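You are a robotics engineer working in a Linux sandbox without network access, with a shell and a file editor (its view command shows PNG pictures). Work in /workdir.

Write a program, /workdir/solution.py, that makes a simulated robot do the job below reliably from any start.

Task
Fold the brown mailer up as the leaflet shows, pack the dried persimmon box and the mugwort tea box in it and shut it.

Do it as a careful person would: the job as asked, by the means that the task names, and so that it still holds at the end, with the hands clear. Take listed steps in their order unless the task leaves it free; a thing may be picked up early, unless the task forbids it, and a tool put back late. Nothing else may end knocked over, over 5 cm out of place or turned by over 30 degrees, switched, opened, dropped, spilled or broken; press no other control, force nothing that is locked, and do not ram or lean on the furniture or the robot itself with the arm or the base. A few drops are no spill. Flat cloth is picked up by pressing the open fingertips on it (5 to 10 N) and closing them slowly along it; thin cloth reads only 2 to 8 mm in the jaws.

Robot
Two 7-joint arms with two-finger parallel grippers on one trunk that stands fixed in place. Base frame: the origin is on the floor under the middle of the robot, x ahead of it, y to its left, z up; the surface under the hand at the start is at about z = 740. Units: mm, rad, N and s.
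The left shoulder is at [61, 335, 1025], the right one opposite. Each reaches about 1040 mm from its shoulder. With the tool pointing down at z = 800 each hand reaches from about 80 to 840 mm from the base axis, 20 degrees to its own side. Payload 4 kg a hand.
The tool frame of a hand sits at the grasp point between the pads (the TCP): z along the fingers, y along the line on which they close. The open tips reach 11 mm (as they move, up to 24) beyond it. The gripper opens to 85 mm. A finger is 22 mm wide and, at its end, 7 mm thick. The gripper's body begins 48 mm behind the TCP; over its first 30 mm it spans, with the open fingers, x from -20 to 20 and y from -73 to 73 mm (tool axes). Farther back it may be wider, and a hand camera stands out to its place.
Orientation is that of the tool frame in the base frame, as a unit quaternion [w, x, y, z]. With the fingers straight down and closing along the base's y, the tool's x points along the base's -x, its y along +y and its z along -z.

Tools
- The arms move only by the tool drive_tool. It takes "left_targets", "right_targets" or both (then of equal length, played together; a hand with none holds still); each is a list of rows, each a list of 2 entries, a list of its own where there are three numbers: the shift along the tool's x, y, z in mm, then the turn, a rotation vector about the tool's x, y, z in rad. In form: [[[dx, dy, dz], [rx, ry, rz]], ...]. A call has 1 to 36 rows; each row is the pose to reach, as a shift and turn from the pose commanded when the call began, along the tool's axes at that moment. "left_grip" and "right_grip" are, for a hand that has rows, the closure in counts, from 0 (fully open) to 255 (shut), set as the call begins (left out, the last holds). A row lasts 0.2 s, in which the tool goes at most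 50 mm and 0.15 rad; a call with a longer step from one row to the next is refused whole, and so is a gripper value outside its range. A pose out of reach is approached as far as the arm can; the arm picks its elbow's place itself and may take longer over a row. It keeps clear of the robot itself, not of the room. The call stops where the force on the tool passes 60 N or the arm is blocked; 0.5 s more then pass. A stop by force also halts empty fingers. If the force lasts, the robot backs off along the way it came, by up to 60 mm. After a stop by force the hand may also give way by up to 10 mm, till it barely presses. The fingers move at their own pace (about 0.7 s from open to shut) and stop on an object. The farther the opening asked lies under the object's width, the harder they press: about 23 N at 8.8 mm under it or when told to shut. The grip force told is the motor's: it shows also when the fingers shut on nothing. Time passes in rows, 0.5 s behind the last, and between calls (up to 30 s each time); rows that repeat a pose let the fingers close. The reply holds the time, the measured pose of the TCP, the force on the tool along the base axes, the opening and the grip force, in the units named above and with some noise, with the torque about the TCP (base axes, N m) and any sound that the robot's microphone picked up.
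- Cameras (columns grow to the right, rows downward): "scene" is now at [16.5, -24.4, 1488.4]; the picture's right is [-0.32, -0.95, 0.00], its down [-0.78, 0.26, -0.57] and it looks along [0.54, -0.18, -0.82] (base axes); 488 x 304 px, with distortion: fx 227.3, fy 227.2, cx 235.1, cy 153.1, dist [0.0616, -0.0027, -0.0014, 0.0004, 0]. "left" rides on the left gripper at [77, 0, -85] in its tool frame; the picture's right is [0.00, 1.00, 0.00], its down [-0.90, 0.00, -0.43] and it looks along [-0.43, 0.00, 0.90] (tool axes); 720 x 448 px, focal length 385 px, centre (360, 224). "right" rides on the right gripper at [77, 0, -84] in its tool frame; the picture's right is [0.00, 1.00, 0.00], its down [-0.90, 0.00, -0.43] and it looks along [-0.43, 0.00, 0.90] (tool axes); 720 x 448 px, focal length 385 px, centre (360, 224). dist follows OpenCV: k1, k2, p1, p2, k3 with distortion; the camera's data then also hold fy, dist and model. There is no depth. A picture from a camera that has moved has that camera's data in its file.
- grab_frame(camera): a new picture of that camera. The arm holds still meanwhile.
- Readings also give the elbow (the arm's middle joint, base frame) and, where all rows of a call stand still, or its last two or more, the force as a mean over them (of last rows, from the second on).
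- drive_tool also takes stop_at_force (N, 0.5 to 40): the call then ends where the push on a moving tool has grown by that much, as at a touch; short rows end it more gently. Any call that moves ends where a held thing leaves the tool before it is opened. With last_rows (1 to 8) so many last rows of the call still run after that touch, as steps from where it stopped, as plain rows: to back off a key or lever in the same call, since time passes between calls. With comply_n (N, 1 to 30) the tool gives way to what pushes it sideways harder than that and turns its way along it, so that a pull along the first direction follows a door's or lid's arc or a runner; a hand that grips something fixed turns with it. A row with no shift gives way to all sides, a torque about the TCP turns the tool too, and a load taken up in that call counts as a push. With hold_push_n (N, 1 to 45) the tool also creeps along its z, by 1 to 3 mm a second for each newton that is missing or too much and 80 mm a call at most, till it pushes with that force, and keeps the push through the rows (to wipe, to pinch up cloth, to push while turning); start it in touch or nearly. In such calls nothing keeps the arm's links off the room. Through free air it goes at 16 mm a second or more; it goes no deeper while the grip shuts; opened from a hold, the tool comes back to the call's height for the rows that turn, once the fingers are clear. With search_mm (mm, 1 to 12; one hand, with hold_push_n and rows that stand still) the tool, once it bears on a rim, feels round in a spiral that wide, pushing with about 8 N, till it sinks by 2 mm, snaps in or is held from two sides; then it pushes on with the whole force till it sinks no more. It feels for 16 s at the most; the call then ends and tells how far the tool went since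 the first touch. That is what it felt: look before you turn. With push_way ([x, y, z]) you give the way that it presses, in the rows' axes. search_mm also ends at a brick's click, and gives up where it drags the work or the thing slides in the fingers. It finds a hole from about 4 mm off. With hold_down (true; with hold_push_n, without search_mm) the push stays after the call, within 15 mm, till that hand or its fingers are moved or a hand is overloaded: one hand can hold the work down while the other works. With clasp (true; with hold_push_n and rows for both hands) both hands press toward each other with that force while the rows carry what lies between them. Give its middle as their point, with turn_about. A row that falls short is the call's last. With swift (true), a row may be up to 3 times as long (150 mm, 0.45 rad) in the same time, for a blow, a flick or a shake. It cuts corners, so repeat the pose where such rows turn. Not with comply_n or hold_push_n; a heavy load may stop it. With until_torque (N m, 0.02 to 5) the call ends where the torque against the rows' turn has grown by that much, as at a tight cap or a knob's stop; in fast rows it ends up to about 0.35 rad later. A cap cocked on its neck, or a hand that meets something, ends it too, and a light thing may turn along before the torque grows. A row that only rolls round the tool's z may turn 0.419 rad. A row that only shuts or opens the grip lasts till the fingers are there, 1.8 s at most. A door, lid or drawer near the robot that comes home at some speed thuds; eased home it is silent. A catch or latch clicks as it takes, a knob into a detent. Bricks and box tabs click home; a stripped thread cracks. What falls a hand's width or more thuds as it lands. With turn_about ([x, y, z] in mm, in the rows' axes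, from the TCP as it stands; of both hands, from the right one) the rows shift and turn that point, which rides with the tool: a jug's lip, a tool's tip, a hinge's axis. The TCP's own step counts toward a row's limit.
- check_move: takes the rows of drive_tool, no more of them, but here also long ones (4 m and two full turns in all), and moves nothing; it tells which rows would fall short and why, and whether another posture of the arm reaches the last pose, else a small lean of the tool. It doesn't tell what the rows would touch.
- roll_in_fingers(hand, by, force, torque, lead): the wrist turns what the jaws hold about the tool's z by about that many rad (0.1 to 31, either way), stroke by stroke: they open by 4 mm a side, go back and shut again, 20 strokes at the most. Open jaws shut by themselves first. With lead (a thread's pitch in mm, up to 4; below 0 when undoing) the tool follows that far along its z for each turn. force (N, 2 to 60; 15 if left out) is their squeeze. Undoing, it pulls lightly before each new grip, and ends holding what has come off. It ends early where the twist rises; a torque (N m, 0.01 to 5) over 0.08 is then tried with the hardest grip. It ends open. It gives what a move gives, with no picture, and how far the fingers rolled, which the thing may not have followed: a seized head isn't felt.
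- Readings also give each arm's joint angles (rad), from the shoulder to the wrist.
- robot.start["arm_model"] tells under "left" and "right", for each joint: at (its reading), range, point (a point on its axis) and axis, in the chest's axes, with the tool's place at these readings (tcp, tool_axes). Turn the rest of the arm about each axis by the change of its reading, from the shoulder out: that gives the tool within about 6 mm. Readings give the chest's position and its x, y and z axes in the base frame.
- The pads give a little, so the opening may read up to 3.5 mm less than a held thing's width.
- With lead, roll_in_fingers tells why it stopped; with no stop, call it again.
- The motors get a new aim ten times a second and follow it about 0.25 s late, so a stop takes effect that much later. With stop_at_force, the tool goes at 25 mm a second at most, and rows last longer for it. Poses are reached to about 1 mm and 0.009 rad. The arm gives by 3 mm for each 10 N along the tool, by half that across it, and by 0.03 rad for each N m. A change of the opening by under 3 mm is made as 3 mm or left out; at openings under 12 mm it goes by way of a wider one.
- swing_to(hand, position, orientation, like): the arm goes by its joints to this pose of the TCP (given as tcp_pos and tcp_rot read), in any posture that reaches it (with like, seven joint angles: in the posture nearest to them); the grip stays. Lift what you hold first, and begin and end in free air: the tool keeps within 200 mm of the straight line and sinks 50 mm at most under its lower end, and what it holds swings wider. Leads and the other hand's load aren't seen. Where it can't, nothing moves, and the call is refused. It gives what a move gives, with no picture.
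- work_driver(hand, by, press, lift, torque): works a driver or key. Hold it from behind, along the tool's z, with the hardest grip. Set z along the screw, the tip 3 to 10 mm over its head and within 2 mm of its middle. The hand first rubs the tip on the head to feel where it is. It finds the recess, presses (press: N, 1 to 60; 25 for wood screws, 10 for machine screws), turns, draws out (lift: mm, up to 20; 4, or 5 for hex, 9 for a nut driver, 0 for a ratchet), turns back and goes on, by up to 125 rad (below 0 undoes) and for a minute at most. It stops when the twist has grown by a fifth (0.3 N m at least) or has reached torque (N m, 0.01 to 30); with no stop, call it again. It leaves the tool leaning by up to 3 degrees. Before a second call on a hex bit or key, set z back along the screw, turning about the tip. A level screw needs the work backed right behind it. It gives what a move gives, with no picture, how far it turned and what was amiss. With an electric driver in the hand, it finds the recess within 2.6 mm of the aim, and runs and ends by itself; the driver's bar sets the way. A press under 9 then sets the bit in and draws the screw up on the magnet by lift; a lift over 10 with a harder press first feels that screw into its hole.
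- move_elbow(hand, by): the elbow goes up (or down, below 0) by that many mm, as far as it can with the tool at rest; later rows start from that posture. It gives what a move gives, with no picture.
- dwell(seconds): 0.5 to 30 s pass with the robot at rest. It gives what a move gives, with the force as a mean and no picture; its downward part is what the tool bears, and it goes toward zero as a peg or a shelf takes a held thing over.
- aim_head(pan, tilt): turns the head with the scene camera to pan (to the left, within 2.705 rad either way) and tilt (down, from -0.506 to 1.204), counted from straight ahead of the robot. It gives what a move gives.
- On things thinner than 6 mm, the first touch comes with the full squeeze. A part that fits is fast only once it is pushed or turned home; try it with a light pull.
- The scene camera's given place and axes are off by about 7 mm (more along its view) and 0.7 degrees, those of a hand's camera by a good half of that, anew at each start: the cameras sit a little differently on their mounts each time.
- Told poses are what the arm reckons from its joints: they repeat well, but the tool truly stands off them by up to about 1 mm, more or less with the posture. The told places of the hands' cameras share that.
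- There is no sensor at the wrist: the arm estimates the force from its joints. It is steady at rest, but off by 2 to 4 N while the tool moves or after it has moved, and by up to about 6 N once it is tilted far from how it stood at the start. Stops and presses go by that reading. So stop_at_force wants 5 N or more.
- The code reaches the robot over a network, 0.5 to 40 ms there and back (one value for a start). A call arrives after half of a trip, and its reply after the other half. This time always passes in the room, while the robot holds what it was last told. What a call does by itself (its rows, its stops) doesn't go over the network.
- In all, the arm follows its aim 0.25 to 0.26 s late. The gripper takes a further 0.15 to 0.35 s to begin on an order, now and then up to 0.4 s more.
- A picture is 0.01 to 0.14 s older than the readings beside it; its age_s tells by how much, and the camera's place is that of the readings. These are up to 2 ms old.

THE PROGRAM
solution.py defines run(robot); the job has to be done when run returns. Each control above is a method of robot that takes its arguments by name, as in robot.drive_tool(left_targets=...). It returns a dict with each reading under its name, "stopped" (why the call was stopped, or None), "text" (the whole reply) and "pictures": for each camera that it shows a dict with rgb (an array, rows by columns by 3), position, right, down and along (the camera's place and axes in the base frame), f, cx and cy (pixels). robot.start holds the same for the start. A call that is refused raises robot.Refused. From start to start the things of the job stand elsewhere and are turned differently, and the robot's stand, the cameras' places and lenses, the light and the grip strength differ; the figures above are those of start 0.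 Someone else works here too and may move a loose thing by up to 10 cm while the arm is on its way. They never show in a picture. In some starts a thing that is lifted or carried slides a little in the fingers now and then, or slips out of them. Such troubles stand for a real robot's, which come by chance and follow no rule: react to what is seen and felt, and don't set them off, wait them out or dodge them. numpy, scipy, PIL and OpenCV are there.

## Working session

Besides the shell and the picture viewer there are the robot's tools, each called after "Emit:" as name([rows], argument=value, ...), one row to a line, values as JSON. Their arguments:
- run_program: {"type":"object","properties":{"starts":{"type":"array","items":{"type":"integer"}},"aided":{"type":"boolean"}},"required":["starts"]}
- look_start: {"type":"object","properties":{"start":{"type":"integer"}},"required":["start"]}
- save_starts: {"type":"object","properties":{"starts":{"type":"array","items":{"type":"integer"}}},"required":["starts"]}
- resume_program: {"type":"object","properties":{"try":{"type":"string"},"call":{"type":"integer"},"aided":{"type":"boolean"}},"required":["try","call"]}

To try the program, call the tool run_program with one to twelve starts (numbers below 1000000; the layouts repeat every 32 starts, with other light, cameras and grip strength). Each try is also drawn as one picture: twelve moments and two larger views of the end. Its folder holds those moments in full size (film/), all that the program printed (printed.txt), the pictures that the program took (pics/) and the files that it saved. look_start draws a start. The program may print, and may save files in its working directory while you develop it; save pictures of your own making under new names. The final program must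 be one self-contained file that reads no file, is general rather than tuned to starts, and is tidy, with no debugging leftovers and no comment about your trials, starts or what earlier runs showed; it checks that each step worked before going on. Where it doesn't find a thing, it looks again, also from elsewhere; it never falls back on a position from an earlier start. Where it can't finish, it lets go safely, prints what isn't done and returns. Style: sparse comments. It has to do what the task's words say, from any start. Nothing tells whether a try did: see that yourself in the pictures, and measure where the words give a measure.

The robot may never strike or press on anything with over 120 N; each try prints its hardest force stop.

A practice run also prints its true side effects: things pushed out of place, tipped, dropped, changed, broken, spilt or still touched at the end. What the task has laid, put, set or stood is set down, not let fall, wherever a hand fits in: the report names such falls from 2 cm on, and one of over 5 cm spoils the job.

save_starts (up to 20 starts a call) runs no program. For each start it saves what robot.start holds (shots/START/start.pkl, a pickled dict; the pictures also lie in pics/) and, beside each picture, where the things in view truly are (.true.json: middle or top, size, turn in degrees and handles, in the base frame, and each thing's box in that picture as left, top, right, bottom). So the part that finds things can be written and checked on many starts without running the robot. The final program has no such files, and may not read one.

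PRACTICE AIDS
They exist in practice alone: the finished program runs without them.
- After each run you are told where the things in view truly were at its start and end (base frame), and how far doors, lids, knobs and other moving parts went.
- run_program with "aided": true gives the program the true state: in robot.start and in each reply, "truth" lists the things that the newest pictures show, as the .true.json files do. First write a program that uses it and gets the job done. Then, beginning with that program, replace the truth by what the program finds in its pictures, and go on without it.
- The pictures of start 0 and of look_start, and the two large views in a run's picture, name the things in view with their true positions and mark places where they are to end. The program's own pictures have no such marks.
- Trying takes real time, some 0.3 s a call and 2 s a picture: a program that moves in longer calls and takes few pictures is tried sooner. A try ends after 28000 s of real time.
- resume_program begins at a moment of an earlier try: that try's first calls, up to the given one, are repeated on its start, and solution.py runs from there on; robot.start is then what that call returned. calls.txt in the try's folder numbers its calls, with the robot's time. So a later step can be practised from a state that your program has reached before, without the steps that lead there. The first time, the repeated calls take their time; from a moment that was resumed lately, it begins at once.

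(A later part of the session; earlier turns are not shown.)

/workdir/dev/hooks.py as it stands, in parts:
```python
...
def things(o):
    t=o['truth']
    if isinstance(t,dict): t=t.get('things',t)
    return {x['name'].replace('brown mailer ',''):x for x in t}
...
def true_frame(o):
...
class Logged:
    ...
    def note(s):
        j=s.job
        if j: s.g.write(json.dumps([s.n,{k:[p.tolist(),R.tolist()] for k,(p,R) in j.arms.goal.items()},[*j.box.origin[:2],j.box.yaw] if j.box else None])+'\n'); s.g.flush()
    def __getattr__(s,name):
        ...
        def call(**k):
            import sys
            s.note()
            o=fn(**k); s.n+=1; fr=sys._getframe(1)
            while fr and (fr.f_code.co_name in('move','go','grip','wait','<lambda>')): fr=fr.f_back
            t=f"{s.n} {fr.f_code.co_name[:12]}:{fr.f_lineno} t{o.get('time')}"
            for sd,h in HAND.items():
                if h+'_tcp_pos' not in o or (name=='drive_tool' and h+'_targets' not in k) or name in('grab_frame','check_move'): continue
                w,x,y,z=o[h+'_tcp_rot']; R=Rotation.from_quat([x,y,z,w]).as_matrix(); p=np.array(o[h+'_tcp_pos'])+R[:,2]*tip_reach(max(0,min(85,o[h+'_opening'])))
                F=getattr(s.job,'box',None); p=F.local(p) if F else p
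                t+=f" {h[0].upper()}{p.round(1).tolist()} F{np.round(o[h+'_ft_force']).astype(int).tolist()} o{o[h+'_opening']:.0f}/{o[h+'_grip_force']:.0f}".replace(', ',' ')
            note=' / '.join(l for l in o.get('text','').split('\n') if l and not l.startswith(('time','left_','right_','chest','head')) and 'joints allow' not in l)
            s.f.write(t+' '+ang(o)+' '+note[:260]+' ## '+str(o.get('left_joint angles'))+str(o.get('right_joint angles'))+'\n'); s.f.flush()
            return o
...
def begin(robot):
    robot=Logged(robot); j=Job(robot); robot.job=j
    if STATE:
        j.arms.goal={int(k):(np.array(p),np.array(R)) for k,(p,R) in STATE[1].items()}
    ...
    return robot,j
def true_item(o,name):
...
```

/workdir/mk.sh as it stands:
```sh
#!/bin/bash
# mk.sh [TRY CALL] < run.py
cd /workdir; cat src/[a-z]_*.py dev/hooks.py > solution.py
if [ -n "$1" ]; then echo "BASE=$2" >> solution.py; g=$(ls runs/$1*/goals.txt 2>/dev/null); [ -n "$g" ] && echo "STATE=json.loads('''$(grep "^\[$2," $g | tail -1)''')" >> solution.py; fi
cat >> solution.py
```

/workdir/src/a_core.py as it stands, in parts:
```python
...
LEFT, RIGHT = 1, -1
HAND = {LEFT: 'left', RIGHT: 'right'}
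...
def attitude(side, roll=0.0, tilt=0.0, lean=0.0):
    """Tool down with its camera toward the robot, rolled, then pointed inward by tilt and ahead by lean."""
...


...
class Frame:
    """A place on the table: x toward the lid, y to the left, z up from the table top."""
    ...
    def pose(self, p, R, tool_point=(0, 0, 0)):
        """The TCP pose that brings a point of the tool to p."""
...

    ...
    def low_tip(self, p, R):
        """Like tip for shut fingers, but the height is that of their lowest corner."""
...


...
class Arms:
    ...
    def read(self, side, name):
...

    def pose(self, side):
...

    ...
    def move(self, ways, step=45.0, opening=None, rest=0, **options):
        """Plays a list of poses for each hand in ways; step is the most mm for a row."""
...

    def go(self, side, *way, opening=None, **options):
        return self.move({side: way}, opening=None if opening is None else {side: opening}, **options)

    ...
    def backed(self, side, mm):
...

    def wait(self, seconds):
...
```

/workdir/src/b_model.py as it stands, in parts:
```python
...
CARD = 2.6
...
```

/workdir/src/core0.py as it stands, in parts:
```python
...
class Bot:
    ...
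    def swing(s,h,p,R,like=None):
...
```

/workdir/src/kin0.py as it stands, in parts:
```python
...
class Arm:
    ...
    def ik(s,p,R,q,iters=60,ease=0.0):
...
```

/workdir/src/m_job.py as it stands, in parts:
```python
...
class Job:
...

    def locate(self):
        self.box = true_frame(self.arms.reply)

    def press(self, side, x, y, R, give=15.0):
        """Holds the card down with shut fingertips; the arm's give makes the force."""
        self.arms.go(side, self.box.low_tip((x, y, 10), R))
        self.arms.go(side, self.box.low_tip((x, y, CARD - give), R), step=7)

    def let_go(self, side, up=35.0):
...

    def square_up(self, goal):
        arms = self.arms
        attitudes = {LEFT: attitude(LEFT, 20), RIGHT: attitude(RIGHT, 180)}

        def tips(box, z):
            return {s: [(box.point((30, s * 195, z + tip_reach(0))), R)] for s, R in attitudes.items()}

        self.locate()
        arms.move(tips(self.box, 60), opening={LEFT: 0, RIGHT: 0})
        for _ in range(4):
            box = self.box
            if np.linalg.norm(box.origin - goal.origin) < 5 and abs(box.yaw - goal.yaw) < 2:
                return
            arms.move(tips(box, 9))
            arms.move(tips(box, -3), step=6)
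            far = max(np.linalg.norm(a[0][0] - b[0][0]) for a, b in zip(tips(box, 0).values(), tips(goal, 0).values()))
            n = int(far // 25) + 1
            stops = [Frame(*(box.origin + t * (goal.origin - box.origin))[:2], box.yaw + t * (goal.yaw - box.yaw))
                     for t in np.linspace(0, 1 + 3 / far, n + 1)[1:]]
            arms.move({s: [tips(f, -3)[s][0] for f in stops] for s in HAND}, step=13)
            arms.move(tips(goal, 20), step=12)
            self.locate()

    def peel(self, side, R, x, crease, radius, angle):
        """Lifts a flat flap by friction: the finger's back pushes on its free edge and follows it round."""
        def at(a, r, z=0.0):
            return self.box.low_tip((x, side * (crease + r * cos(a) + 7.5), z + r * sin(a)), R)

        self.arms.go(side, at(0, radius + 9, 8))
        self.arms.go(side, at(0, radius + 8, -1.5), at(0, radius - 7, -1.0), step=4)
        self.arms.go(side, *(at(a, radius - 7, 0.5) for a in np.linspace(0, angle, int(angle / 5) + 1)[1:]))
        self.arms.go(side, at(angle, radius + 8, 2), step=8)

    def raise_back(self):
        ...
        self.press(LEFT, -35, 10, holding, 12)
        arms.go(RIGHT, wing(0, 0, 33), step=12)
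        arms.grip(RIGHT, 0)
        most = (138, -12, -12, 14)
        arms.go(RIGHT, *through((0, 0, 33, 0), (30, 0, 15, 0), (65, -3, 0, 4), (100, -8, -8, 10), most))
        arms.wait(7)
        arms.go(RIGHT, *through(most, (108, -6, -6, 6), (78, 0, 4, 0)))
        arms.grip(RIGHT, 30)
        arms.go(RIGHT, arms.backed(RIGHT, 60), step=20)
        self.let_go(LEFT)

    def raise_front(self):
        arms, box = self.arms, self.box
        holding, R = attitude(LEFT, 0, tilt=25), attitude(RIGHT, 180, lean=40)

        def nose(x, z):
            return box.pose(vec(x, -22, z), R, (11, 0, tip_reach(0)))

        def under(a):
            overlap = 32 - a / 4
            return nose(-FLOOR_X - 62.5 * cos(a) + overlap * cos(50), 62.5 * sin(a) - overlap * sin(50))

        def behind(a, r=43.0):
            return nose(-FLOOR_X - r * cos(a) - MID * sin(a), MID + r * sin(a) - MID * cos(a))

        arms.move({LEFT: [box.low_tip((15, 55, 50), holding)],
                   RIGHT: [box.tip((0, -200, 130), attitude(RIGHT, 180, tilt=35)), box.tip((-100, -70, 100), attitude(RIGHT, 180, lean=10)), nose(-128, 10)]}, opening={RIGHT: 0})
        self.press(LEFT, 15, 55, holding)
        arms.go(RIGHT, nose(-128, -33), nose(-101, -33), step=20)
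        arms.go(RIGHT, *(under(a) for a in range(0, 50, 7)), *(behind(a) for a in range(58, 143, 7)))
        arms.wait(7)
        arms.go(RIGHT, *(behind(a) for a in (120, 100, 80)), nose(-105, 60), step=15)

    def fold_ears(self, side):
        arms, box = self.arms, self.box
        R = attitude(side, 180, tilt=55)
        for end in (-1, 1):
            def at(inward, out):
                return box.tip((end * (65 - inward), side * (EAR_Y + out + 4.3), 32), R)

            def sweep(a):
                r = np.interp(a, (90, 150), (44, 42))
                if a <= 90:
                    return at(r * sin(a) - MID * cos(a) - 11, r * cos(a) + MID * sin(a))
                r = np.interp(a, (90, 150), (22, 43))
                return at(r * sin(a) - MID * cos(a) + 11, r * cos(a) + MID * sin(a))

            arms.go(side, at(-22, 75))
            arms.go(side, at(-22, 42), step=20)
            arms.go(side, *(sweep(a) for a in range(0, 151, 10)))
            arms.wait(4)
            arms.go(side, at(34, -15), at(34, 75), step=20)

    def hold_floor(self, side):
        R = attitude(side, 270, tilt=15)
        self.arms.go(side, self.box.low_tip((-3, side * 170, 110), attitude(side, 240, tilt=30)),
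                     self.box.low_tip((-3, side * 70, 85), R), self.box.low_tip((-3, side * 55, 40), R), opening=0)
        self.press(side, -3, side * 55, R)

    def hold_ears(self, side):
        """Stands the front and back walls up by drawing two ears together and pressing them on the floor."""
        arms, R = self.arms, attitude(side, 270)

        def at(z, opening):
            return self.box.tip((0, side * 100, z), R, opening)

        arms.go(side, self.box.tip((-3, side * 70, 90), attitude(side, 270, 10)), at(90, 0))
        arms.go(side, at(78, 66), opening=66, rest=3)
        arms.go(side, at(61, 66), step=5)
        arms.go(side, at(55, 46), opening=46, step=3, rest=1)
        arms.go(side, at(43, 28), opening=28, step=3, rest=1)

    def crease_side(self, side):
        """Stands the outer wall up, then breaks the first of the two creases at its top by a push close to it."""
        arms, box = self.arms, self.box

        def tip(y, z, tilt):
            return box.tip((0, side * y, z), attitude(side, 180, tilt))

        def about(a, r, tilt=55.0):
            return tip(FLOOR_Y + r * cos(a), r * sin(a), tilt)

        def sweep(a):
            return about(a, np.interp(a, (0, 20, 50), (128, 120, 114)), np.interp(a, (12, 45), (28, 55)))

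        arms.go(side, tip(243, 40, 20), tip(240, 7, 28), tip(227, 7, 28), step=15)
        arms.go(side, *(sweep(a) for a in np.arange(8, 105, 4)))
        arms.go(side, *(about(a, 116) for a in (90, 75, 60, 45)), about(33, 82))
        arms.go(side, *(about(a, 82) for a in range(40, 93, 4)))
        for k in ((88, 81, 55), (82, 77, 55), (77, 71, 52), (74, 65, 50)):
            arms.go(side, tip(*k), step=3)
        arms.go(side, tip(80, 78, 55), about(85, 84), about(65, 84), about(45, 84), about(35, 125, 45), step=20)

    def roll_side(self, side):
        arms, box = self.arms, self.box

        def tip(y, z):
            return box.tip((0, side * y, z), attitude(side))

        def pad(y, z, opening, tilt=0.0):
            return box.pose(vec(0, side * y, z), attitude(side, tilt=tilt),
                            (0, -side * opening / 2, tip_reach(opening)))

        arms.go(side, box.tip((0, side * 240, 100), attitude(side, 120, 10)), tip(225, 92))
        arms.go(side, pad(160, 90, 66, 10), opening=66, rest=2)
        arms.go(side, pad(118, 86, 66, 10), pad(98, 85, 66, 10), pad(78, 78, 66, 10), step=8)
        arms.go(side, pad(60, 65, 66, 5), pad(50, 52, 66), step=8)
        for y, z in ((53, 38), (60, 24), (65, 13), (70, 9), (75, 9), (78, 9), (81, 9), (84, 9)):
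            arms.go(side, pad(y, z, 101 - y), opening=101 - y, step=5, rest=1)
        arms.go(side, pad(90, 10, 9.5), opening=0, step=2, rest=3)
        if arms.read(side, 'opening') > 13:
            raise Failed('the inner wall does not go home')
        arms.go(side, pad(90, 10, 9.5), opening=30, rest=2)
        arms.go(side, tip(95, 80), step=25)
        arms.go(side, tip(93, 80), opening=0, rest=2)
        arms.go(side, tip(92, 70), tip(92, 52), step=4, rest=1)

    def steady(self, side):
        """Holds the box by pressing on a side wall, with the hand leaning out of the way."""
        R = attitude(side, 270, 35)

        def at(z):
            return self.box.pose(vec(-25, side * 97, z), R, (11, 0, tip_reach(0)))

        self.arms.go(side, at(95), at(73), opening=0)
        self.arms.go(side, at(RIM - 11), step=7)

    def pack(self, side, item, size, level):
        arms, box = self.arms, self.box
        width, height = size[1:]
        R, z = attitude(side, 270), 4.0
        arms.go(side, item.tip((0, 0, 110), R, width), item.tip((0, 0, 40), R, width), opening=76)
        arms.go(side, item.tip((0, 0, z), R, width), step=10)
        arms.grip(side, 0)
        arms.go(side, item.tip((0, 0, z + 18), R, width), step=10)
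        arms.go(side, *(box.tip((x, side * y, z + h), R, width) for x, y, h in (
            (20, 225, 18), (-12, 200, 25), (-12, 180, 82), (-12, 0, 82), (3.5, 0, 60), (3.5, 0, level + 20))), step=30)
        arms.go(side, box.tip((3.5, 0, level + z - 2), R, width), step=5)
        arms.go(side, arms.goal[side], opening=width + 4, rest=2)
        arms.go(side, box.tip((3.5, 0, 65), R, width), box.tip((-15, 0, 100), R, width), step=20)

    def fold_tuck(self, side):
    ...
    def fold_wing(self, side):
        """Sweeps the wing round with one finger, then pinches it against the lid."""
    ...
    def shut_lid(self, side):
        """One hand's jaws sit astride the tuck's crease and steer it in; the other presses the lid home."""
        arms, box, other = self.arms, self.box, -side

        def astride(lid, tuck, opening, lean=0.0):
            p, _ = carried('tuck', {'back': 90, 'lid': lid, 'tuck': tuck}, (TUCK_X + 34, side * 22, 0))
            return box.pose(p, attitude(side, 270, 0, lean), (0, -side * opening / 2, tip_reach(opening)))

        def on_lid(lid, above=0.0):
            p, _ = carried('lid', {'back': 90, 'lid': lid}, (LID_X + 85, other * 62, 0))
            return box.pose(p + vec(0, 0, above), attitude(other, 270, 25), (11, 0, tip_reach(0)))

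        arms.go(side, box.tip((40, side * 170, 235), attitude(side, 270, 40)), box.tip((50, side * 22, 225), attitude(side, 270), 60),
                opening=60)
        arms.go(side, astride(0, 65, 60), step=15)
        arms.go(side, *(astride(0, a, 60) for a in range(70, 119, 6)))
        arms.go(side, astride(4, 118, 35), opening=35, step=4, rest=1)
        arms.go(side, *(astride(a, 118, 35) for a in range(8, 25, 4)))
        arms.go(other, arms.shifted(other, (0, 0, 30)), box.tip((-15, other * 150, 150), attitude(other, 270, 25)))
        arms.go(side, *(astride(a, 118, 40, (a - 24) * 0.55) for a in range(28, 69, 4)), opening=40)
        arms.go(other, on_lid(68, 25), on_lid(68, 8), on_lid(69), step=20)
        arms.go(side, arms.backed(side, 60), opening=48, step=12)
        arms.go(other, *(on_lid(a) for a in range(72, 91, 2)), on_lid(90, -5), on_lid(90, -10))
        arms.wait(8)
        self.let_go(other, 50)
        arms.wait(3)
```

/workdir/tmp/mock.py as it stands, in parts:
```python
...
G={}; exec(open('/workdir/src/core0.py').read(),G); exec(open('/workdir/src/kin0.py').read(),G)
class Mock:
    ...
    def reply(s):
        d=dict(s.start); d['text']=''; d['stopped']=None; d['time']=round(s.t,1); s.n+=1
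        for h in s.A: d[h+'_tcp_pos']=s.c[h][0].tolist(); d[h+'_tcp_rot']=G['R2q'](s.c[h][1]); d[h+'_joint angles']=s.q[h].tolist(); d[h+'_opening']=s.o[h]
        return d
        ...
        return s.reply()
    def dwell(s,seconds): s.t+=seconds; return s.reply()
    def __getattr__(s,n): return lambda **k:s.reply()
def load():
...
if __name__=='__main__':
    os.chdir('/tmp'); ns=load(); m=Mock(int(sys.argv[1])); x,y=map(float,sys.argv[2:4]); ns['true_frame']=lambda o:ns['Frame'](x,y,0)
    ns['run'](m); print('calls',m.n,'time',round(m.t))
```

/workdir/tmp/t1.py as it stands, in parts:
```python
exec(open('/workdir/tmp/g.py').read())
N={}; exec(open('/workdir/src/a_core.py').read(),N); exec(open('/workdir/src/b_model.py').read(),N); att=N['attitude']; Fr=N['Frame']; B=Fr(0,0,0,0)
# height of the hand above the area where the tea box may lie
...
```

```bash
cd /workdir && python3 - <<'E'
s=open('src/m_job.py').read()
a=s.index("    def locate(self):"); b=s.index("    def press(")
s=s[:a]+'''    def vantage(self, side, frame=None):
        return (frame or self.box).tip((-30, side * 205, 195), attitude(side, 180, 25, 15))

    def overhead(self, side, frame=None):
        return (frame or self.box).tip((-40, side * 110, 260), attitude(side, 45, 20))

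    def snap(self, side):
        self.arms.reply = dict(self.arms.reply, truth=self.arms.robot.grab_frame(camera=HAND[side])['truth'])
        self.box = true_frame(self.arms.reply)

    def look(self, side, *by_way_of):
        self.arms.go(side, *by_way_of, self.vantage(side), opening=0)
        self.snap(side)

    def survey(self):
        arms = self.arms
        self.box = true_frame(arms.reply)
        place = Frame(*self.box.origin[:2], 0)
        arms.swing(RIGHT, self.overhead(RIGHT, place), 1.5)
        arms.swing(LEFT, self.vantage(LEFT, place), -0.5)
        arms.move({side: [arms.goal[side]] for side in HAND}, opening={LEFT: 0, RIGHT: 0})
        self.snap(LEFT), self.snap(RIGHT)
        arms.move({LEFT: [self.overhead(LEFT, place)], RIGHT: [self.vantage(RIGHT, place)]})
        self.snap(LEFT), self.snap(RIGHT)

'''+s[b:]
a=s.index("    def square_up("); b=s.index("    def peel(")
s=s[:a]+'''    def square_up(self, goal):
        """Drags the blank with both hands till its front wall hangs over the table's edge."""
        arms = self.arms

        def tips(box, z):
            return {s: [box.tip((35, s * 165, z), attitude(s, roll))] for s, roll in ((LEFT, 50), (RIGHT, 180))}

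        for _ in range(4):
            box = self.box
            if np.linalg.norm(box.origin - goal.origin) < 7 and abs(box.yaw - goal.yaw) < 2.5:
                return
            arms.move({s: tips(box, 50)[s] + tips(box, 9)[s] for s in HAND})
            arms.move(tips(box, -3), step=6)
            far = max(np.linalg.norm(tips(box, 0)[s][0][0] - tips(goal, 0)[s][0][0]) for s in HAND)
            stops = [Frame(*(box.origin + t * (goal.origin - box.origin))[:2], box.yaw + t * (goal.yaw - box.yaw))
                     for t in np.linspace(0, 1 + 3 / far, int(far // 25) + 2)[1:]]
            arms.move({s: [tips(f, -3)[s][0] for f in stops] for s in HAND}, step=13)
            arms.move(tips(stops[-1], 20), step=12)
            self.box = goal
            self.look(RIGHT)

'''+s[b:]
s=s.replace("""        arms.go(RIGHT, arms.backed(RIGHT, 60), step=20)
        self.let_go(LEFT)

    def raise_front(self):
        arms, box = self.arms, self.box
        holding, R = attitude(LEFT, 0, tilt=25), attitude(RIGHT, 180, lean=40)
""","""        arms.go(RIGHT, arms.backed(RIGHT, 70), step=20)
        self.let_go(LEFT)
        holding = attitude(LEFT, 10, tilt=25)
        arms.go(LEFT, box.low_tip((15, 55, 45), holding))
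        self.press(LEFT, 15, 55, holding)
        self.look(RIGHT)

    def raise_front(self):
        arms, box, R = self.arms, self.box, attitude(RIGHT, 180, lean=40)
""")
a=s.index("        arms.move({LEFT: [box.low_tip((15, 55, 50), holding)],"); b=s.index("        arms.go(RIGHT, nose(-128, -33)")
s=s[:a]+"""        arms.go(RIGHT, box.tip((-100, -70, 100), attitude(RIGHT, 180, lean=10)), nose(-128, 10))
"""+s[b:]
s=s.replace("""nose(-105, 60), step=15)
""","""nose(-105, 60), step=15)
        self.look(RIGHT, box.tip((-95, -70, 110), attitude(RIGHT, 180, 10, 10)))
""")
s=s.replace("""        R = attitude(side, 180, tilt=55)
        for end in (-1, 1):
""","""        R = attitude(side, 180, tilt=55)
        arms.go(side, box.tip((-87, side * 190, 90), R))
        for end in (-1, 1):
""")
s=s.replace("""            arms.go(side, at(34, -15), at(34, 75), step=20)
""","""            arms.go(side, at(34, -15), at(34, 75), step=20)
        self.look(side)

    def lift_flap(self, side):
        R = attitude(side, 180)
        self.arms.go(side, self.box.low_tip((0, side * 246, 50), R))
        self.peel(side, R, 0, 166, 63.3, 60)
        self.look(side)
""")
a=s.index("    def hold_floor("); b=s.index("    def hold_ears(")
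s=s[:a]+'''    def hold_floor(self, side):
        R = attitude(side, 270, tilt=15)
        self.arms.go(side, self.box.low_tip((-8, side * 150, 150), R), self.box.low_tip((-3, side * 70, 85), R),
                     self.box.low_tip((-3, side * 55, 40), R), opening=0)
        self.press(side, -3, side * 55, R)

'''+s[b:]
s=s.replace("""about(35, 125, 45), step=20)
""","""about(35, 125, 45), step=20)
        self.look(side, tip(235, 110, 35))
""")
s=s.replace("""arms.go(side, tip(243, 40, 20), tip(240, 7, 28), tip(227, 7, 28), step=15)""","""arms.go(side, tip(245, 60, 20))
        arms.go(side, tip(243, 40, 20), tip(240, 7, 28), tip(227, 7, 28), step=15)""")
s=s.replace("""box.tip((0, side * 240, 100), attitude(side, 120, 10)), tip(225, 92))
        arms.go(side, pad(160, 90, 66, 10), opening=66, rest=2)""","""box.tip((0, side * 235, 140), attitude(side, 60, 10)), pad(180, 115, 66, 10),
                pad(160, 90, 66, 10), opening=66)""")
s=s.replace("""        arms.go(side, tip(92, 70), tip(92, 52), step=4, rest=1)
""","""        arms.go(side, tip(92, 70), tip(92, 50), step=4, rest=1)
""")
s+='''
    def run(self, goal, items):
        arms = self.arms
        self.survey()
        self.square_up(goal)
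        self.raise_back()
        self.raise_front()
        self.fold_ears(RIGHT)
        self.let_go(LEFT)
        arms.go(LEFT, self.box.tip((0, 75, 100), attitude(LEFT, 10, 25)), self.box.tip((-30, 190, 170), attitude(LEFT, 40, 25)))
        self.hold_floor(RIGHT)
        self.look(LEFT)
        self.fold_ears(LEFT)
        self.lift_flap(LEFT)
        self.let_go(RIGHT)
        self.hold_ears(RIGHT)
        self.snap(LEFT)
        self.crease_side(LEFT)
        self.roll_side(LEFT)
        arms.go(RIGHT, self.box.tip((0, -100, 62), attitude(RIGHT, 270), 60), opening=60, step=5)
        self.look(RIGHT, self.box.tip((0, -110, 110), attitude(RIGHT, 270), 60), self.box.tip((-20, -190, 170), attitude(RIGHT, 270, 15)))
        self.lift_flap(RIGHT)
        self.crease_side(RIGHT)
        self.roll_side(RIGHT)
        self.let_go(RIGHT, 50)
        self.look(RIGHT, self.box.tip((-30, -190, 160), attitude(RIGHT, 20, 15)))
        for side, (item, size), level in zip((LEFT, RIGHT), items, (CARD, CARD + 20)):
            self.steady(-side)
            self.let_go(side, 50)
            self.look(side, self.box.tip((-30, side * 190, 160), arms.goal[side][1]))
            arms.go(side, item.tip((0, -side * 10, 170), attitude(side, 270)), opening=76)
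            self.snap(side)
            self.pack(side, item, size, level)
            self.look(side, self.box.tip((-30, side * 150, 150), attitude(side, 270, 15)))
        self.fold_tuck(RIGHT)
        self.fold_wing(RIGHT)
        self.look(RIGHT, self.box.tip((-10, -190, 150), attitude(RIGHT, 270, 60)))
        self.steady(RIGHT)
        self.let_go(LEFT, 50)
        self.look(LEFT, self.box.tip((-30, 190, 160), arms.goal[LEFT][1]))
        self.fold_wing(LEFT)
        self.look(LEFT, self.box.tip((-10, 190, 150), attitude(LEFT, 270, 60)))
        self.shut_lid(LEFT)
        arms.move({side: [self.vantage(side)] for side in HAND})
        self.snap(LEFT), self.snap(RIGHT)
'''
s=s.replace("self.arms.go(side, at(95), at(73), opening=0)","self.arms.go(side, self.box.tip((-25, side * 160, 150), R), at(95), at(73), opening=0)")
s=s.replace("""item.tip((0, 0, 110), R, width), item.tip((0, 0, 40), R, width), opening=76)""","""item.tip((0, 0, 40), R, width), opening=76)""")
s=s.replace("R, z = attitude(side, 270), 4.0","R, z = attitude(side, 270), 5.0").replace("(3.5, 0, level + z - 2)","(3.5, 0, max(level + z - 2, 9))")
s=s.replace("""(astride(0, a, 60) for a in range(70, 119, 6)))
        arms.go(side, astride(4, 118, 35), opening=35, step=4, rest=1)
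        arms.go(side, *(astride(a, 118, 35) for a in range(8, 25, 4)))""","""(astride(0, a, 60) for a in range(70, 125, 6)))
        arms.go(side, astride(2, 124, 31), opening=31, step=8, rest=2)
        arms.go(side, *(astride(a, 122, 31) for a in range(8, 25, 4)))""")
s=s.replace("astride(a, 118, 40, (a - 24) * 0.55) for a in range(28, 69, 4)), opening=40)","astride(a, 120, 36, (a - 24) * 0.55) for a in range(28, 69, 4)), opening=36)")
s=s.replace("""        arms.wait(8)
        self.let_go(other, 50)
        arms.wait(3)""","""        arms.wait(5)
        self.let_go(other, 50)""")
open('src/m_job.py','w').write(s)
s=open('src/a_core.py').read()
s=s.replace("""    def go(self, side""","""    def swing(self, side, pose, wrist):
        \"\"\"Goes to a pose by the joints, into the posture with the elbow up that the job is done in.\"\"\"
        x, y, z, w = Rotation.from_matrix(pose[1]).as_quat()
        self.reply = self.robot.swing_to(hand=HAND[side], position=pose[0].tolist(), orientation=[w, x, y, z],
                                         like=[0.1, 0.5, -0.2, 1.6, 0.3, 1.0, wrist])
        self.goal[side] = self.pose(side) if self.reply['stopped'] else pose

    def go(self, side""")
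open('src/a_core.py','w').write(s)
s=open('dev/hooks.py').read()
s=s.replace("in('move','go','grip','wait','<lambda>')","in('move','go','grip','wait','<lambda>','swing','snap')")
s=s.replace("            o=fn(**k); s.n+=1;","            o=fn(**k); s.n+=1\n            if name=='grab_frame':\n                import pickle; j=s.job; pickle.dump(dict(pic=o['pictures'][k['camera']],truth=o.get('truth'),camera=k['camera'],box=[*j.box.origin[:2],j.box.yaw] if j.box else None,angles=dict(getattr(j,'angles',{}))),open(f'v{s.n:03d}.pkl','wb'))\n           ")
open('dev/hooks.py','w').write(s)
E
grep -n "o=fn" -A4 dev/hooks.py | cut -c1-150
cat > run2.py <<'E'
def run(robot):
    robot,j=begin(robot); T=things(robot.start)
    P,Q=true_item(robot.start,'dried persimmon box'),true_item(robot.start,'mugwort tea box')
    goal=Frame(555 if Q.origin[0]>720 else 505,np.clip(0,Q.origin[1]+300,P.origin[1]-245),0)
    try: j.run(goal,[(P,(120,55,20)),(Q,(100,50,18))])
    except Failed as e: print(e)
    robot.note()
E
./mk.sh < run2.py
python3 - <<'E'
s=open('/workdir/tmp/mock.py').read()
s=s.replace("    def dwell(","""    def swing_to(s,hand,position,orientation,like):
        s.c[hand]=(np.array(position),G['q2R'](orientation)); s.q[hand],e=s.A[hand].ik(*s.c[hand],like,80,0.15); print('swing',hand,s.q[hand],round(e,1)); s.t+=3; return s.reply()
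    def grab_frame(s,camera): return dict(s.reply(),pictures=s.start['pictures'])
    def dwell(""")
s=s.replace("d=dict(s.start);","d=dict(s.start,truth=s.start.get('truth'));")
s=s.replace("th={}","s.start['truth']=json.load(open(f'/workdir/shots/{n}/pics/000_scene.true.json'))")
s=s.replace("x,y=map(float,sys.argv[2:4]); ns['true_frame']=lambda o:ns['Frame'](x,y,0)","tf=ns['true_frame']; ns['true_frame']=lambda o:tf(o) if m.n<10 else m.box(); J=ns['Job']; I=J.__init__\n    def init(j,r): I(j,r); m.box=lambda:j.box\n    J.__init__=init")
s=s.replace("os.chdir('/tmp')","os.makedirs('/tmp/mk',exist_ok=True); os.chdir('/tmp/mk')")
open('/workdir/tmp/mock.py','w').write(s)
E
for n in 3 25; do python3 tmp/mock.py $n; done
```

```text
35:            o=fn(**k); s.n+=1
36-            if name=='grab_frame':
37-                import pickle; j=s.job; pickle.dump(dict(pic=o['pictures'][k['camera']],truth=o.get('truth'),camera=k['camera'],box=[*j.box.origin[
38-            fr=sys._getframe(1)
39-            while fr and (fr.f_code.co_name in('move','go','grip','wait','<lambda>','swing','snap')): fr=fr.f_back
swing right [-0.65  0.73 -0.96  1.22  0.24  1.39  2.17] 0.0
swing left [ 0.13  0.57 -0.43  1.57 -0.05  0.6  -0.47] 0.0
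calls 241 time 437
swing right [-0.1   0.64 -0.71  1.25  0.1   1.22  1.86] 0.0
swing left [-0.5   0.48 -0.55  1.75 -0.28  0.72  0.16] 0.0
calls 241 time 437
```

Emit:
run_program(starts=[3,25,5], aided=true)

```text
start 3: the program ran to its end; ended at 359 s after 178 calls; force stops 0; side effects: parcel right front ear is still touched; parcel persimmons is still touched; picture: runs/041_start3/film.png
truly, at the start (base frame, mm): brown mailer middle [618.0, -201.0, 741.0], turned -72.0 degrees; dried persimmon box middle [730.0, 195.0, 750.0], turned -90.0 degrees; brown mailer inside top [622.0, -200.0, 743.0], turned -72.0 degrees; mugwort tea box middle [730.0, -475.0, 749.0], turned -90.0 degrees; brown mailer right front ear middle [571.0, -344.0, 741.0], turned to -0.0 degrees (shut 90.0, open 0.0); brown mailer front wall middle [532.0, -229.0, 741.0], turned to 0.0 degrees (shut 90.0, open 0.0); brown mailer left inner wall middle [556.0, -12.0, 741.0], turned to 0.0 degrees (shut 90.0, open 0.0); brown mailer right outer wall middle [658.0, -325.0, 741.0], turned to -0.0 degrees (shut 90.0, open 0.0); brown mailer right wall top middle [669.0, -358.0, 741.0], turned to 0.0 degrees (shut 90.0, open 0.0); brown mailer left wall top middle [567.0, -44.0, 741.0], turned to 0.0 degrees (shut 90.0, open 0.0); brown mailer right inner wall middle [680.0, -391.0, 741.0], turned to 0.0 degrees (shut 90.0, open 0.0); brown mailer left outer wall middle [578.0, -78.0, 741.0], turned to -0.0 degrees (shut 90.0, open 0.0); brown mailer left back ear middle [665.0, -58.0, 741.0], turned to 0.0 degrees (shut 90.0, open 0.0); brown mailer left front ear middle [496.0, -114.0, 741.0], turned to -0.0 degrees (shut 90.0, open 0.0); brown mailer right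 back ear middle [740.0, -289.0, 741.0], turned to 0.0 degrees (shut 90.0, open 0.0); brown mailer left lid wing middle [755.0, -40.0, 741.0], turned to 0.0 degrees (shut 90.0, open 0.0)
truly, at the end (base frame, mm): brown mailer middle [569.0, -60.0, 741.0], turned -88.0 degrees; dried persimmon box middle [707.0, 256.0, 750.0], turned -93.0 degrees; brown mailer inside top [573.0, -60.0, 743.0], turned -88.0 degrees; mugwort tea box middle [730.0, -475.0, 749.0], turned -90.0 degrees; brown mailer right front ear middle [540.0, -159.0, 771.0], turned to 82.4 degrees (shut 90.0, open 0.0); brown mailer right back ear middle [613.0, -157.0, 777.0], turned to 81.9 degrees (shut 90.0, open 0.0); brown mailer right outer wall middle [573.0, -190.0, 742.0], turned to 0.0 degrees (shut 90.0, open 0.0); brown mailer front wall middle [511.0, -62.0, 773.0], turned to 92.2 degrees (shut 90.0, open 0.0); brown mailer right inner wall middle [574.0, -258.0, 752.0], turned to 13.0 degrees (shut 90.0, open 0.0); brown mailer right lid wing middle [670.0, -168.0, 856.0], turned to 1.2 degrees (shut 90.0, open 0.0); brown mailer back wall middle [636.0, -58.0, 772.0], turned to 74.9 degrees (shut 90.0, open 0.0); brown mailer lid middle [667.0, -57.0, 855.0], turned to -8.8 degrees (shut 90.0, open 0.0); brown mailer left lid wing middle [665.0, 53.0, 855.0], turned to -1.3 degrees (shut 90.0, open 0.0); brown mailer left back ear middle [608.0, 41.0, 777.0], turned to 79.6 degrees (shut 90.0, open 0.0); brown mailer left wall top middle [565.0, 78.0, 794.0], turned to 38.6 degrees (shut 90.0, open 0.0); brown mailer left front ear middle [534.0, 35.0, 771.0], turned to 88.3 degrees (shut 90.0, open 0.0)
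truly, parts that move: brown mailer right front ear turns from 90 (shut) to 0 (open) degrees: -0 at the start, -0 to 143.8 on the way, 82.4 at the end; brown mailer front wall turns from 90 (shut) to 0 (open) degrees: 0 at the start, 0 to 133.3 on the way, 92.2 at the end; brown mailer left inner wall turns from 90 (shut) to 0 (open) degrees: 0 at the start, 0 to 112.8 on the way, 62.1 at the end; brown mailer right outer wall turns from 90 (shut) to 0 (open) degrees: -0 at the start, -0.1 to 2.3 on the way, 0 at the end; brown mailer right wall top turns from 90 (shut) to 0 (open) degrees: 0 at the start, 0 to 21.8 on the way, 4.9 at the end; brown mailer left wall top turns from 90 (shut) to 0 (open) degrees: 0 at the start, -0.2 to 68.1 on the way, 38.6 at the end; brown mailer right inner wall turns from 90 (shut) to 0 (open) degrees: 0 at the start, 0 to 36.9 on the way, 13 at the end; brown mailer left outer wall turns from 90 (shut) to 0 (open) degrees: -0 at the start, -0.1 to 90.4 on the way, 50.4 at the end
a move was stopped (stopped in row 2 (left hand): the held thing left the tool; the commanded pose is now the measured one)

start 25: the program ran to its end; ended at 308 s after 163 calls; force stops 0; side effects: parcel right inner is still touched; parcel left side is still touched; parcel left inner is still touched; picture: runs/041_start25/film.png
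truly, at the start (base frame, mm): brown mailer middle [602.0, 36.0, 741.0], turned -115.0 degrees; dried persimmon box middle [680.0, 395.0, 750.0], turned -90.0 degrees; brown mailer inside top [605.0, 34.0, 743.0], turned -115.0 degrees; mugwort tea box middle [677.0, -261.0, 749.0], turned -94.0 degrees; brown mailer right inner wall middle [517.0, -144.0, 741.0], turned to 0.0 degrees (shut 90.0, open 0.0); brown mailer right wall top middle [532.0, -113.0, 741.0], turned to 0.0 degrees (shut 90.0, open 0.0); brown mailer right outer wall middle [546.0, -82.0, 741.0], turned to -0.0 degrees (shut 90.0, open 0.0); brown mailer right back ear middle [631.0, -112.0, 741.0], turned to 0.0 degrees (shut 90.0, open 0.0); brown mailer right front ear middle [469.0, -36.0, 741.0], turned to -0.0 degrees (shut 90.0, open 0.0); brown mailer left front ear middle [573.0, 184.0, 741.0], turned to -0.0 degrees (shut 90.0, open 0.0); brown mailer right lid wing middle [718.0, -141.0, 741.0], turned to 0.0 degrees (shut 90.0, open 0.0); brown mailer front wall middle [520.0, 74.0, 741.0], turned to 0.0 degrees (shut 90.0, open 0.0); brown mailer back wall middle [684.0, -3.0, 741.0], turned to -0.0 degrees (shut 90.0, open 0.0); brown mailer left wall top middle [672.0, 185.0, 741.0], turned to 0.0 degrees (shut 90.0, open 0.0); brown mailer left outer wall middle [657.0, 153.0, 741.0], turned to -0.0 degrees (shut 90.0, open 0.0); brown mailer left inner wall middle [687.0, 216.0, 741.0], turned to 0.0 degrees (shut 90.0, open 0.0)
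truly, at the end (base frame, mm): brown mailer middle [515.0, 31.0, 742.0], turned -88.0 degrees; dried persimmon box middle [680.0, 395.0, 750.0], turned -90.0 degrees; brown mailer inside top [519.0, 31.0, 743.0], turned -88.0 degrees; mugwort tea box middle [677.0, -261.0, 749.0], turned -94.0 degrees; brown mailer right inner wall middle [518.0, -54.0, 776.0], turned to 87.3 degrees (shut 90.0, open 0.0); brown mailer right outer wall middle [518.0, -68.0, 773.0], turned to 88.9 degrees (shut 90.0, open 0.0); brown mailer left wall top middle [512.0, 126.0, 806.0], turned to 59.6 degrees (shut 90.0, open 0.0); brown mailer right wall top middle [518.0, -65.0, 805.0], turned to 80.0 degrees (shut 90.0, open 0.0); brown mailer right front ear middle [483.0, -65.0, 774.0], turned to 89.4 degrees (shut 90.0, open 0.0); brown mailer right back ear middle [553.0, -63.0, 774.0], turned to 89.4 degrees (shut 90.0, open 0.0); brown mailer left inner wall middle [512.0, 123.0, 777.0], turned to 119.9 degrees (shut 90.0, open 0.0); brown mailer left outer wall middle [512.0, 129.0, 773.0], turned to 90.4 degrees (shut 90.0, open 0.0); brown mailer left lid wing middle [588.0, 144.0, 861.0], turned to -1.4 degrees (shut 90.0, open 0.0); brown mailer front wall middle [453.0, 29.0, 773.0], turned to 85.5 degrees (shut 90.0, open 0.0); brown mailer back wall middle [576.0, 33.0, 773.0], turned to 85.7 degrees (shut 90.0, open 0.0); brown mailer right lid wing middle [595.0, -77.0, 861.0], turned to 1.4 degrees (shut 90.0, open 0.0)
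truly, parts that move: brown mailer right inner wall turns from 90 (shut) to 0 (open) degrees: 0 at the start, 0 to 87.3 on the way, 87.3 at the end; brown mailer right wall top turns from 90 (shut) to 0 (open) degrees: 0 at the start, -0.1 to 96.9 on the way, 80 at the end; brown mailer right outer wall turns from 90 (shut) to 0 (open) degrees: -0 at the start, -0.1 to 90.9 on the way, 88.9 at the end; brown mailer right back ear turns from 90 (shut) to 0 (open) degrees: 0 at the start, -4.8 to 144.1 on the way, 89.4 at the end; brown mailer right front ear turns from 90 (shut) to 0 (open) degrees: -0 at the start, -0 to 143.9 on the way, 89.4 at the end; brown mailer left front ear turns from 90 (shut) to 0 (open) degrees: -0 at the start, -0 to 144.2 on the way, 90 at the end; brown mailer right lid wing turns from 90 (shut) to 0 (open) degrees: 0 at the start, -10.7 to 73 on the way, 1.4 at the end; brown mailer front wall turns from 90 (shut) to 0 (open) degrees: 0 at the start, 0 to 132.8 on the way, 85.5 at the end
a move was stopped (stopped in row 2 (right hand): the held thing left the tool; the commanded pose is now the measured one)

start 5: the program ran to its end; ended at 287 s after 149 calls; force stops 0; side effects: parcel left inner is still touched; picture: runs/041_start5/film.png
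truly, at the start (base frame, mm): brown mailer middle [561.0, 10.0, 741.0], turned -129.0 degrees; dried persimmon box middle [649.0, 379.0, 750.0], turned -88.0 degrees; brown mailer inside top [564.0, 7.0, 743.0], turned -129.0 degrees; mugwort tea box middle [677.0, -316.0, 749.0], turned -91.0 degrees; brown mailer right back ear middle [554.0, -141.0, 741.0], turned to 0.0 degrees (shut 90.0, open 0.0); brown mailer right inner wall middle [436.0, -145.0, 741.0], turned to 0.0 degrees (shut 90.0, open 0.0); brown mailer right wall top middle [458.0, -119.0, 741.0], turned to -0.0 degrees (shut 90.0, open 0.0); brown mailer right outer wall middle [480.0, -91.0, 741.0], turned to -0.0 degrees (shut 90.0, open 0.0); brown mailer right lid wing middle [632.0, -189.0, 741.0], turned to 0.0 degrees (shut 90.0, open 0.0); brown mailer left front ear middle [568.0, 160.0, 741.0], turned to -0.0 degrees (shut 90.0, open 0.0); brown mailer right front ear middle [416.0, -29.0, 741.0], turned to -0.0 degrees (shut 90.0, open 0.0); brown mailer back wall middle [632.0, -47.0, 741.0], turned to -0.0 degrees (shut 90.0, open 0.0); brown mailer front wall middle [491.0, 66.0, 741.0], turned to 0.0 degrees (shut 90.0, open 0.0); brown mailer lid middle [701.0, -103.0, 741.0], turned to -0.0 degrees (shut 90.0, open 0.0); brown mailer left outer wall middle [643.0, 111.0, 741.0], turned to -0.0 degrees (shut 90.0, open 0.0); brown mailer left wall top middle [665.0, 138.0, 741.0], turned to 0.0 degrees (shut 90.0, open 0.0)
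truly, at the end (base frame, mm): brown mailer middle [517.0, 0.0, 741.0], turned -88.0 degrees; dried persimmon box middle [649.0, 379.0, 750.0], turned -88.0 degrees; brown mailer inside top [521.0, 1.0, 743.0], turned -88.0 degrees; mugwort tea box middle [677.0, -316.0, 749.0], turned -91.0 degrees; brown mailer left inner wall middle [515.0, 101.0, 803.0], turned to 86.2 degrees (shut 90.0, open 0.0); brown mailer left wall top middle [514.0, 132.0, 798.0], turned to 32.9 degrees (shut 90.0, open 0.0); brown mailer left outer wall middle [514.0, 116.0, 768.0], turned to 58.0 degrees (shut 90.0, open 0.0); brown mailer left lid wing middle [573.0, 112.0, 863.0], turned to 0.1 degrees (shut 90.0, open 0.0); brown mailer lid middle [576.0, 2.0, 862.0], turned to -1.2 degrees (shut 90.0, open 0.0); brown mailer front wall middle [459.0, -1.0, 773.0], turned to 90.6 degrees (shut 90.0, open 0.0); brown mailer back wall middle [576.0, 2.0, 773.0], turned to 90.5 degrees (shut 90.0, open 0.0); brown mailer right lid wing middle [579.0, -108.0, 863.0], turned to 1.8 degrees (shut 90.0, open 0.0); brown mailer tuck flap middle [578.0, 2.0, 947.0], turned to 0.1 degrees (shut 90.0, open 0.0); brown mailer right inner wall middle [523.0, -197.0, 752.0], turned to 16.6 degrees (shut 90.0, open 0.0); brown mailer right wall top middle [522.0, -164.0, 742.0], turned to 2.7 degrees (shut 90.0, open 0.0); brown mailer right back ear middle [553.0, -100.0, 771.0], turned to 75.8 degrees (shut 90.0, open 0.0)
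truly, parts that move: brown mailer right back ear turns from 90 (shut) to 0 (open) degrees: 0 at the start, -0.7 to 143.8 on the way, 75.8 at the end; brown mailer right inner wall turns from 90 (shut) to 0 (open) degrees: 0 at the start, 0 to 42.6 on the way, 16.6 at the end; brown mailer right wall top turns from 90 (shut) to 0 (open) degrees: -0 at the start, -0 to 16.7 on the way, 2.7 at the end; brown mailer right outer wall turns from 90 (shut) to 0 (open) degrees: -0 at the start, -0.1 to 2.7 on the way, -0 at the end; brown mailer right lid wing turns from 90 (shut) to 0 (open) degrees: 0 at the start, -10 to 72.2 on the way, 1.8 at the end; brown mailer left front ear turns from 90 (shut) to 0 (open) degrees: -0 at the start, -0.1 to 146.9 on the way, 100.6 at the end; brown mailer right front ear turns from 90 (shut) to 0 (open) degrees: -0 at the start, -0.1 to 145.6 on the way, 74.4 at the end; brown mailer back wall turns from 90 (shut) to 0 (open) degrees: -0 at the start, -0 to 134.6 on the way, 90.5 at the end
a pose is out of reach
```

```bash
cd /workdir; ls runs | tail -3
```

```text
041_start25
041_start3
041_start5
```

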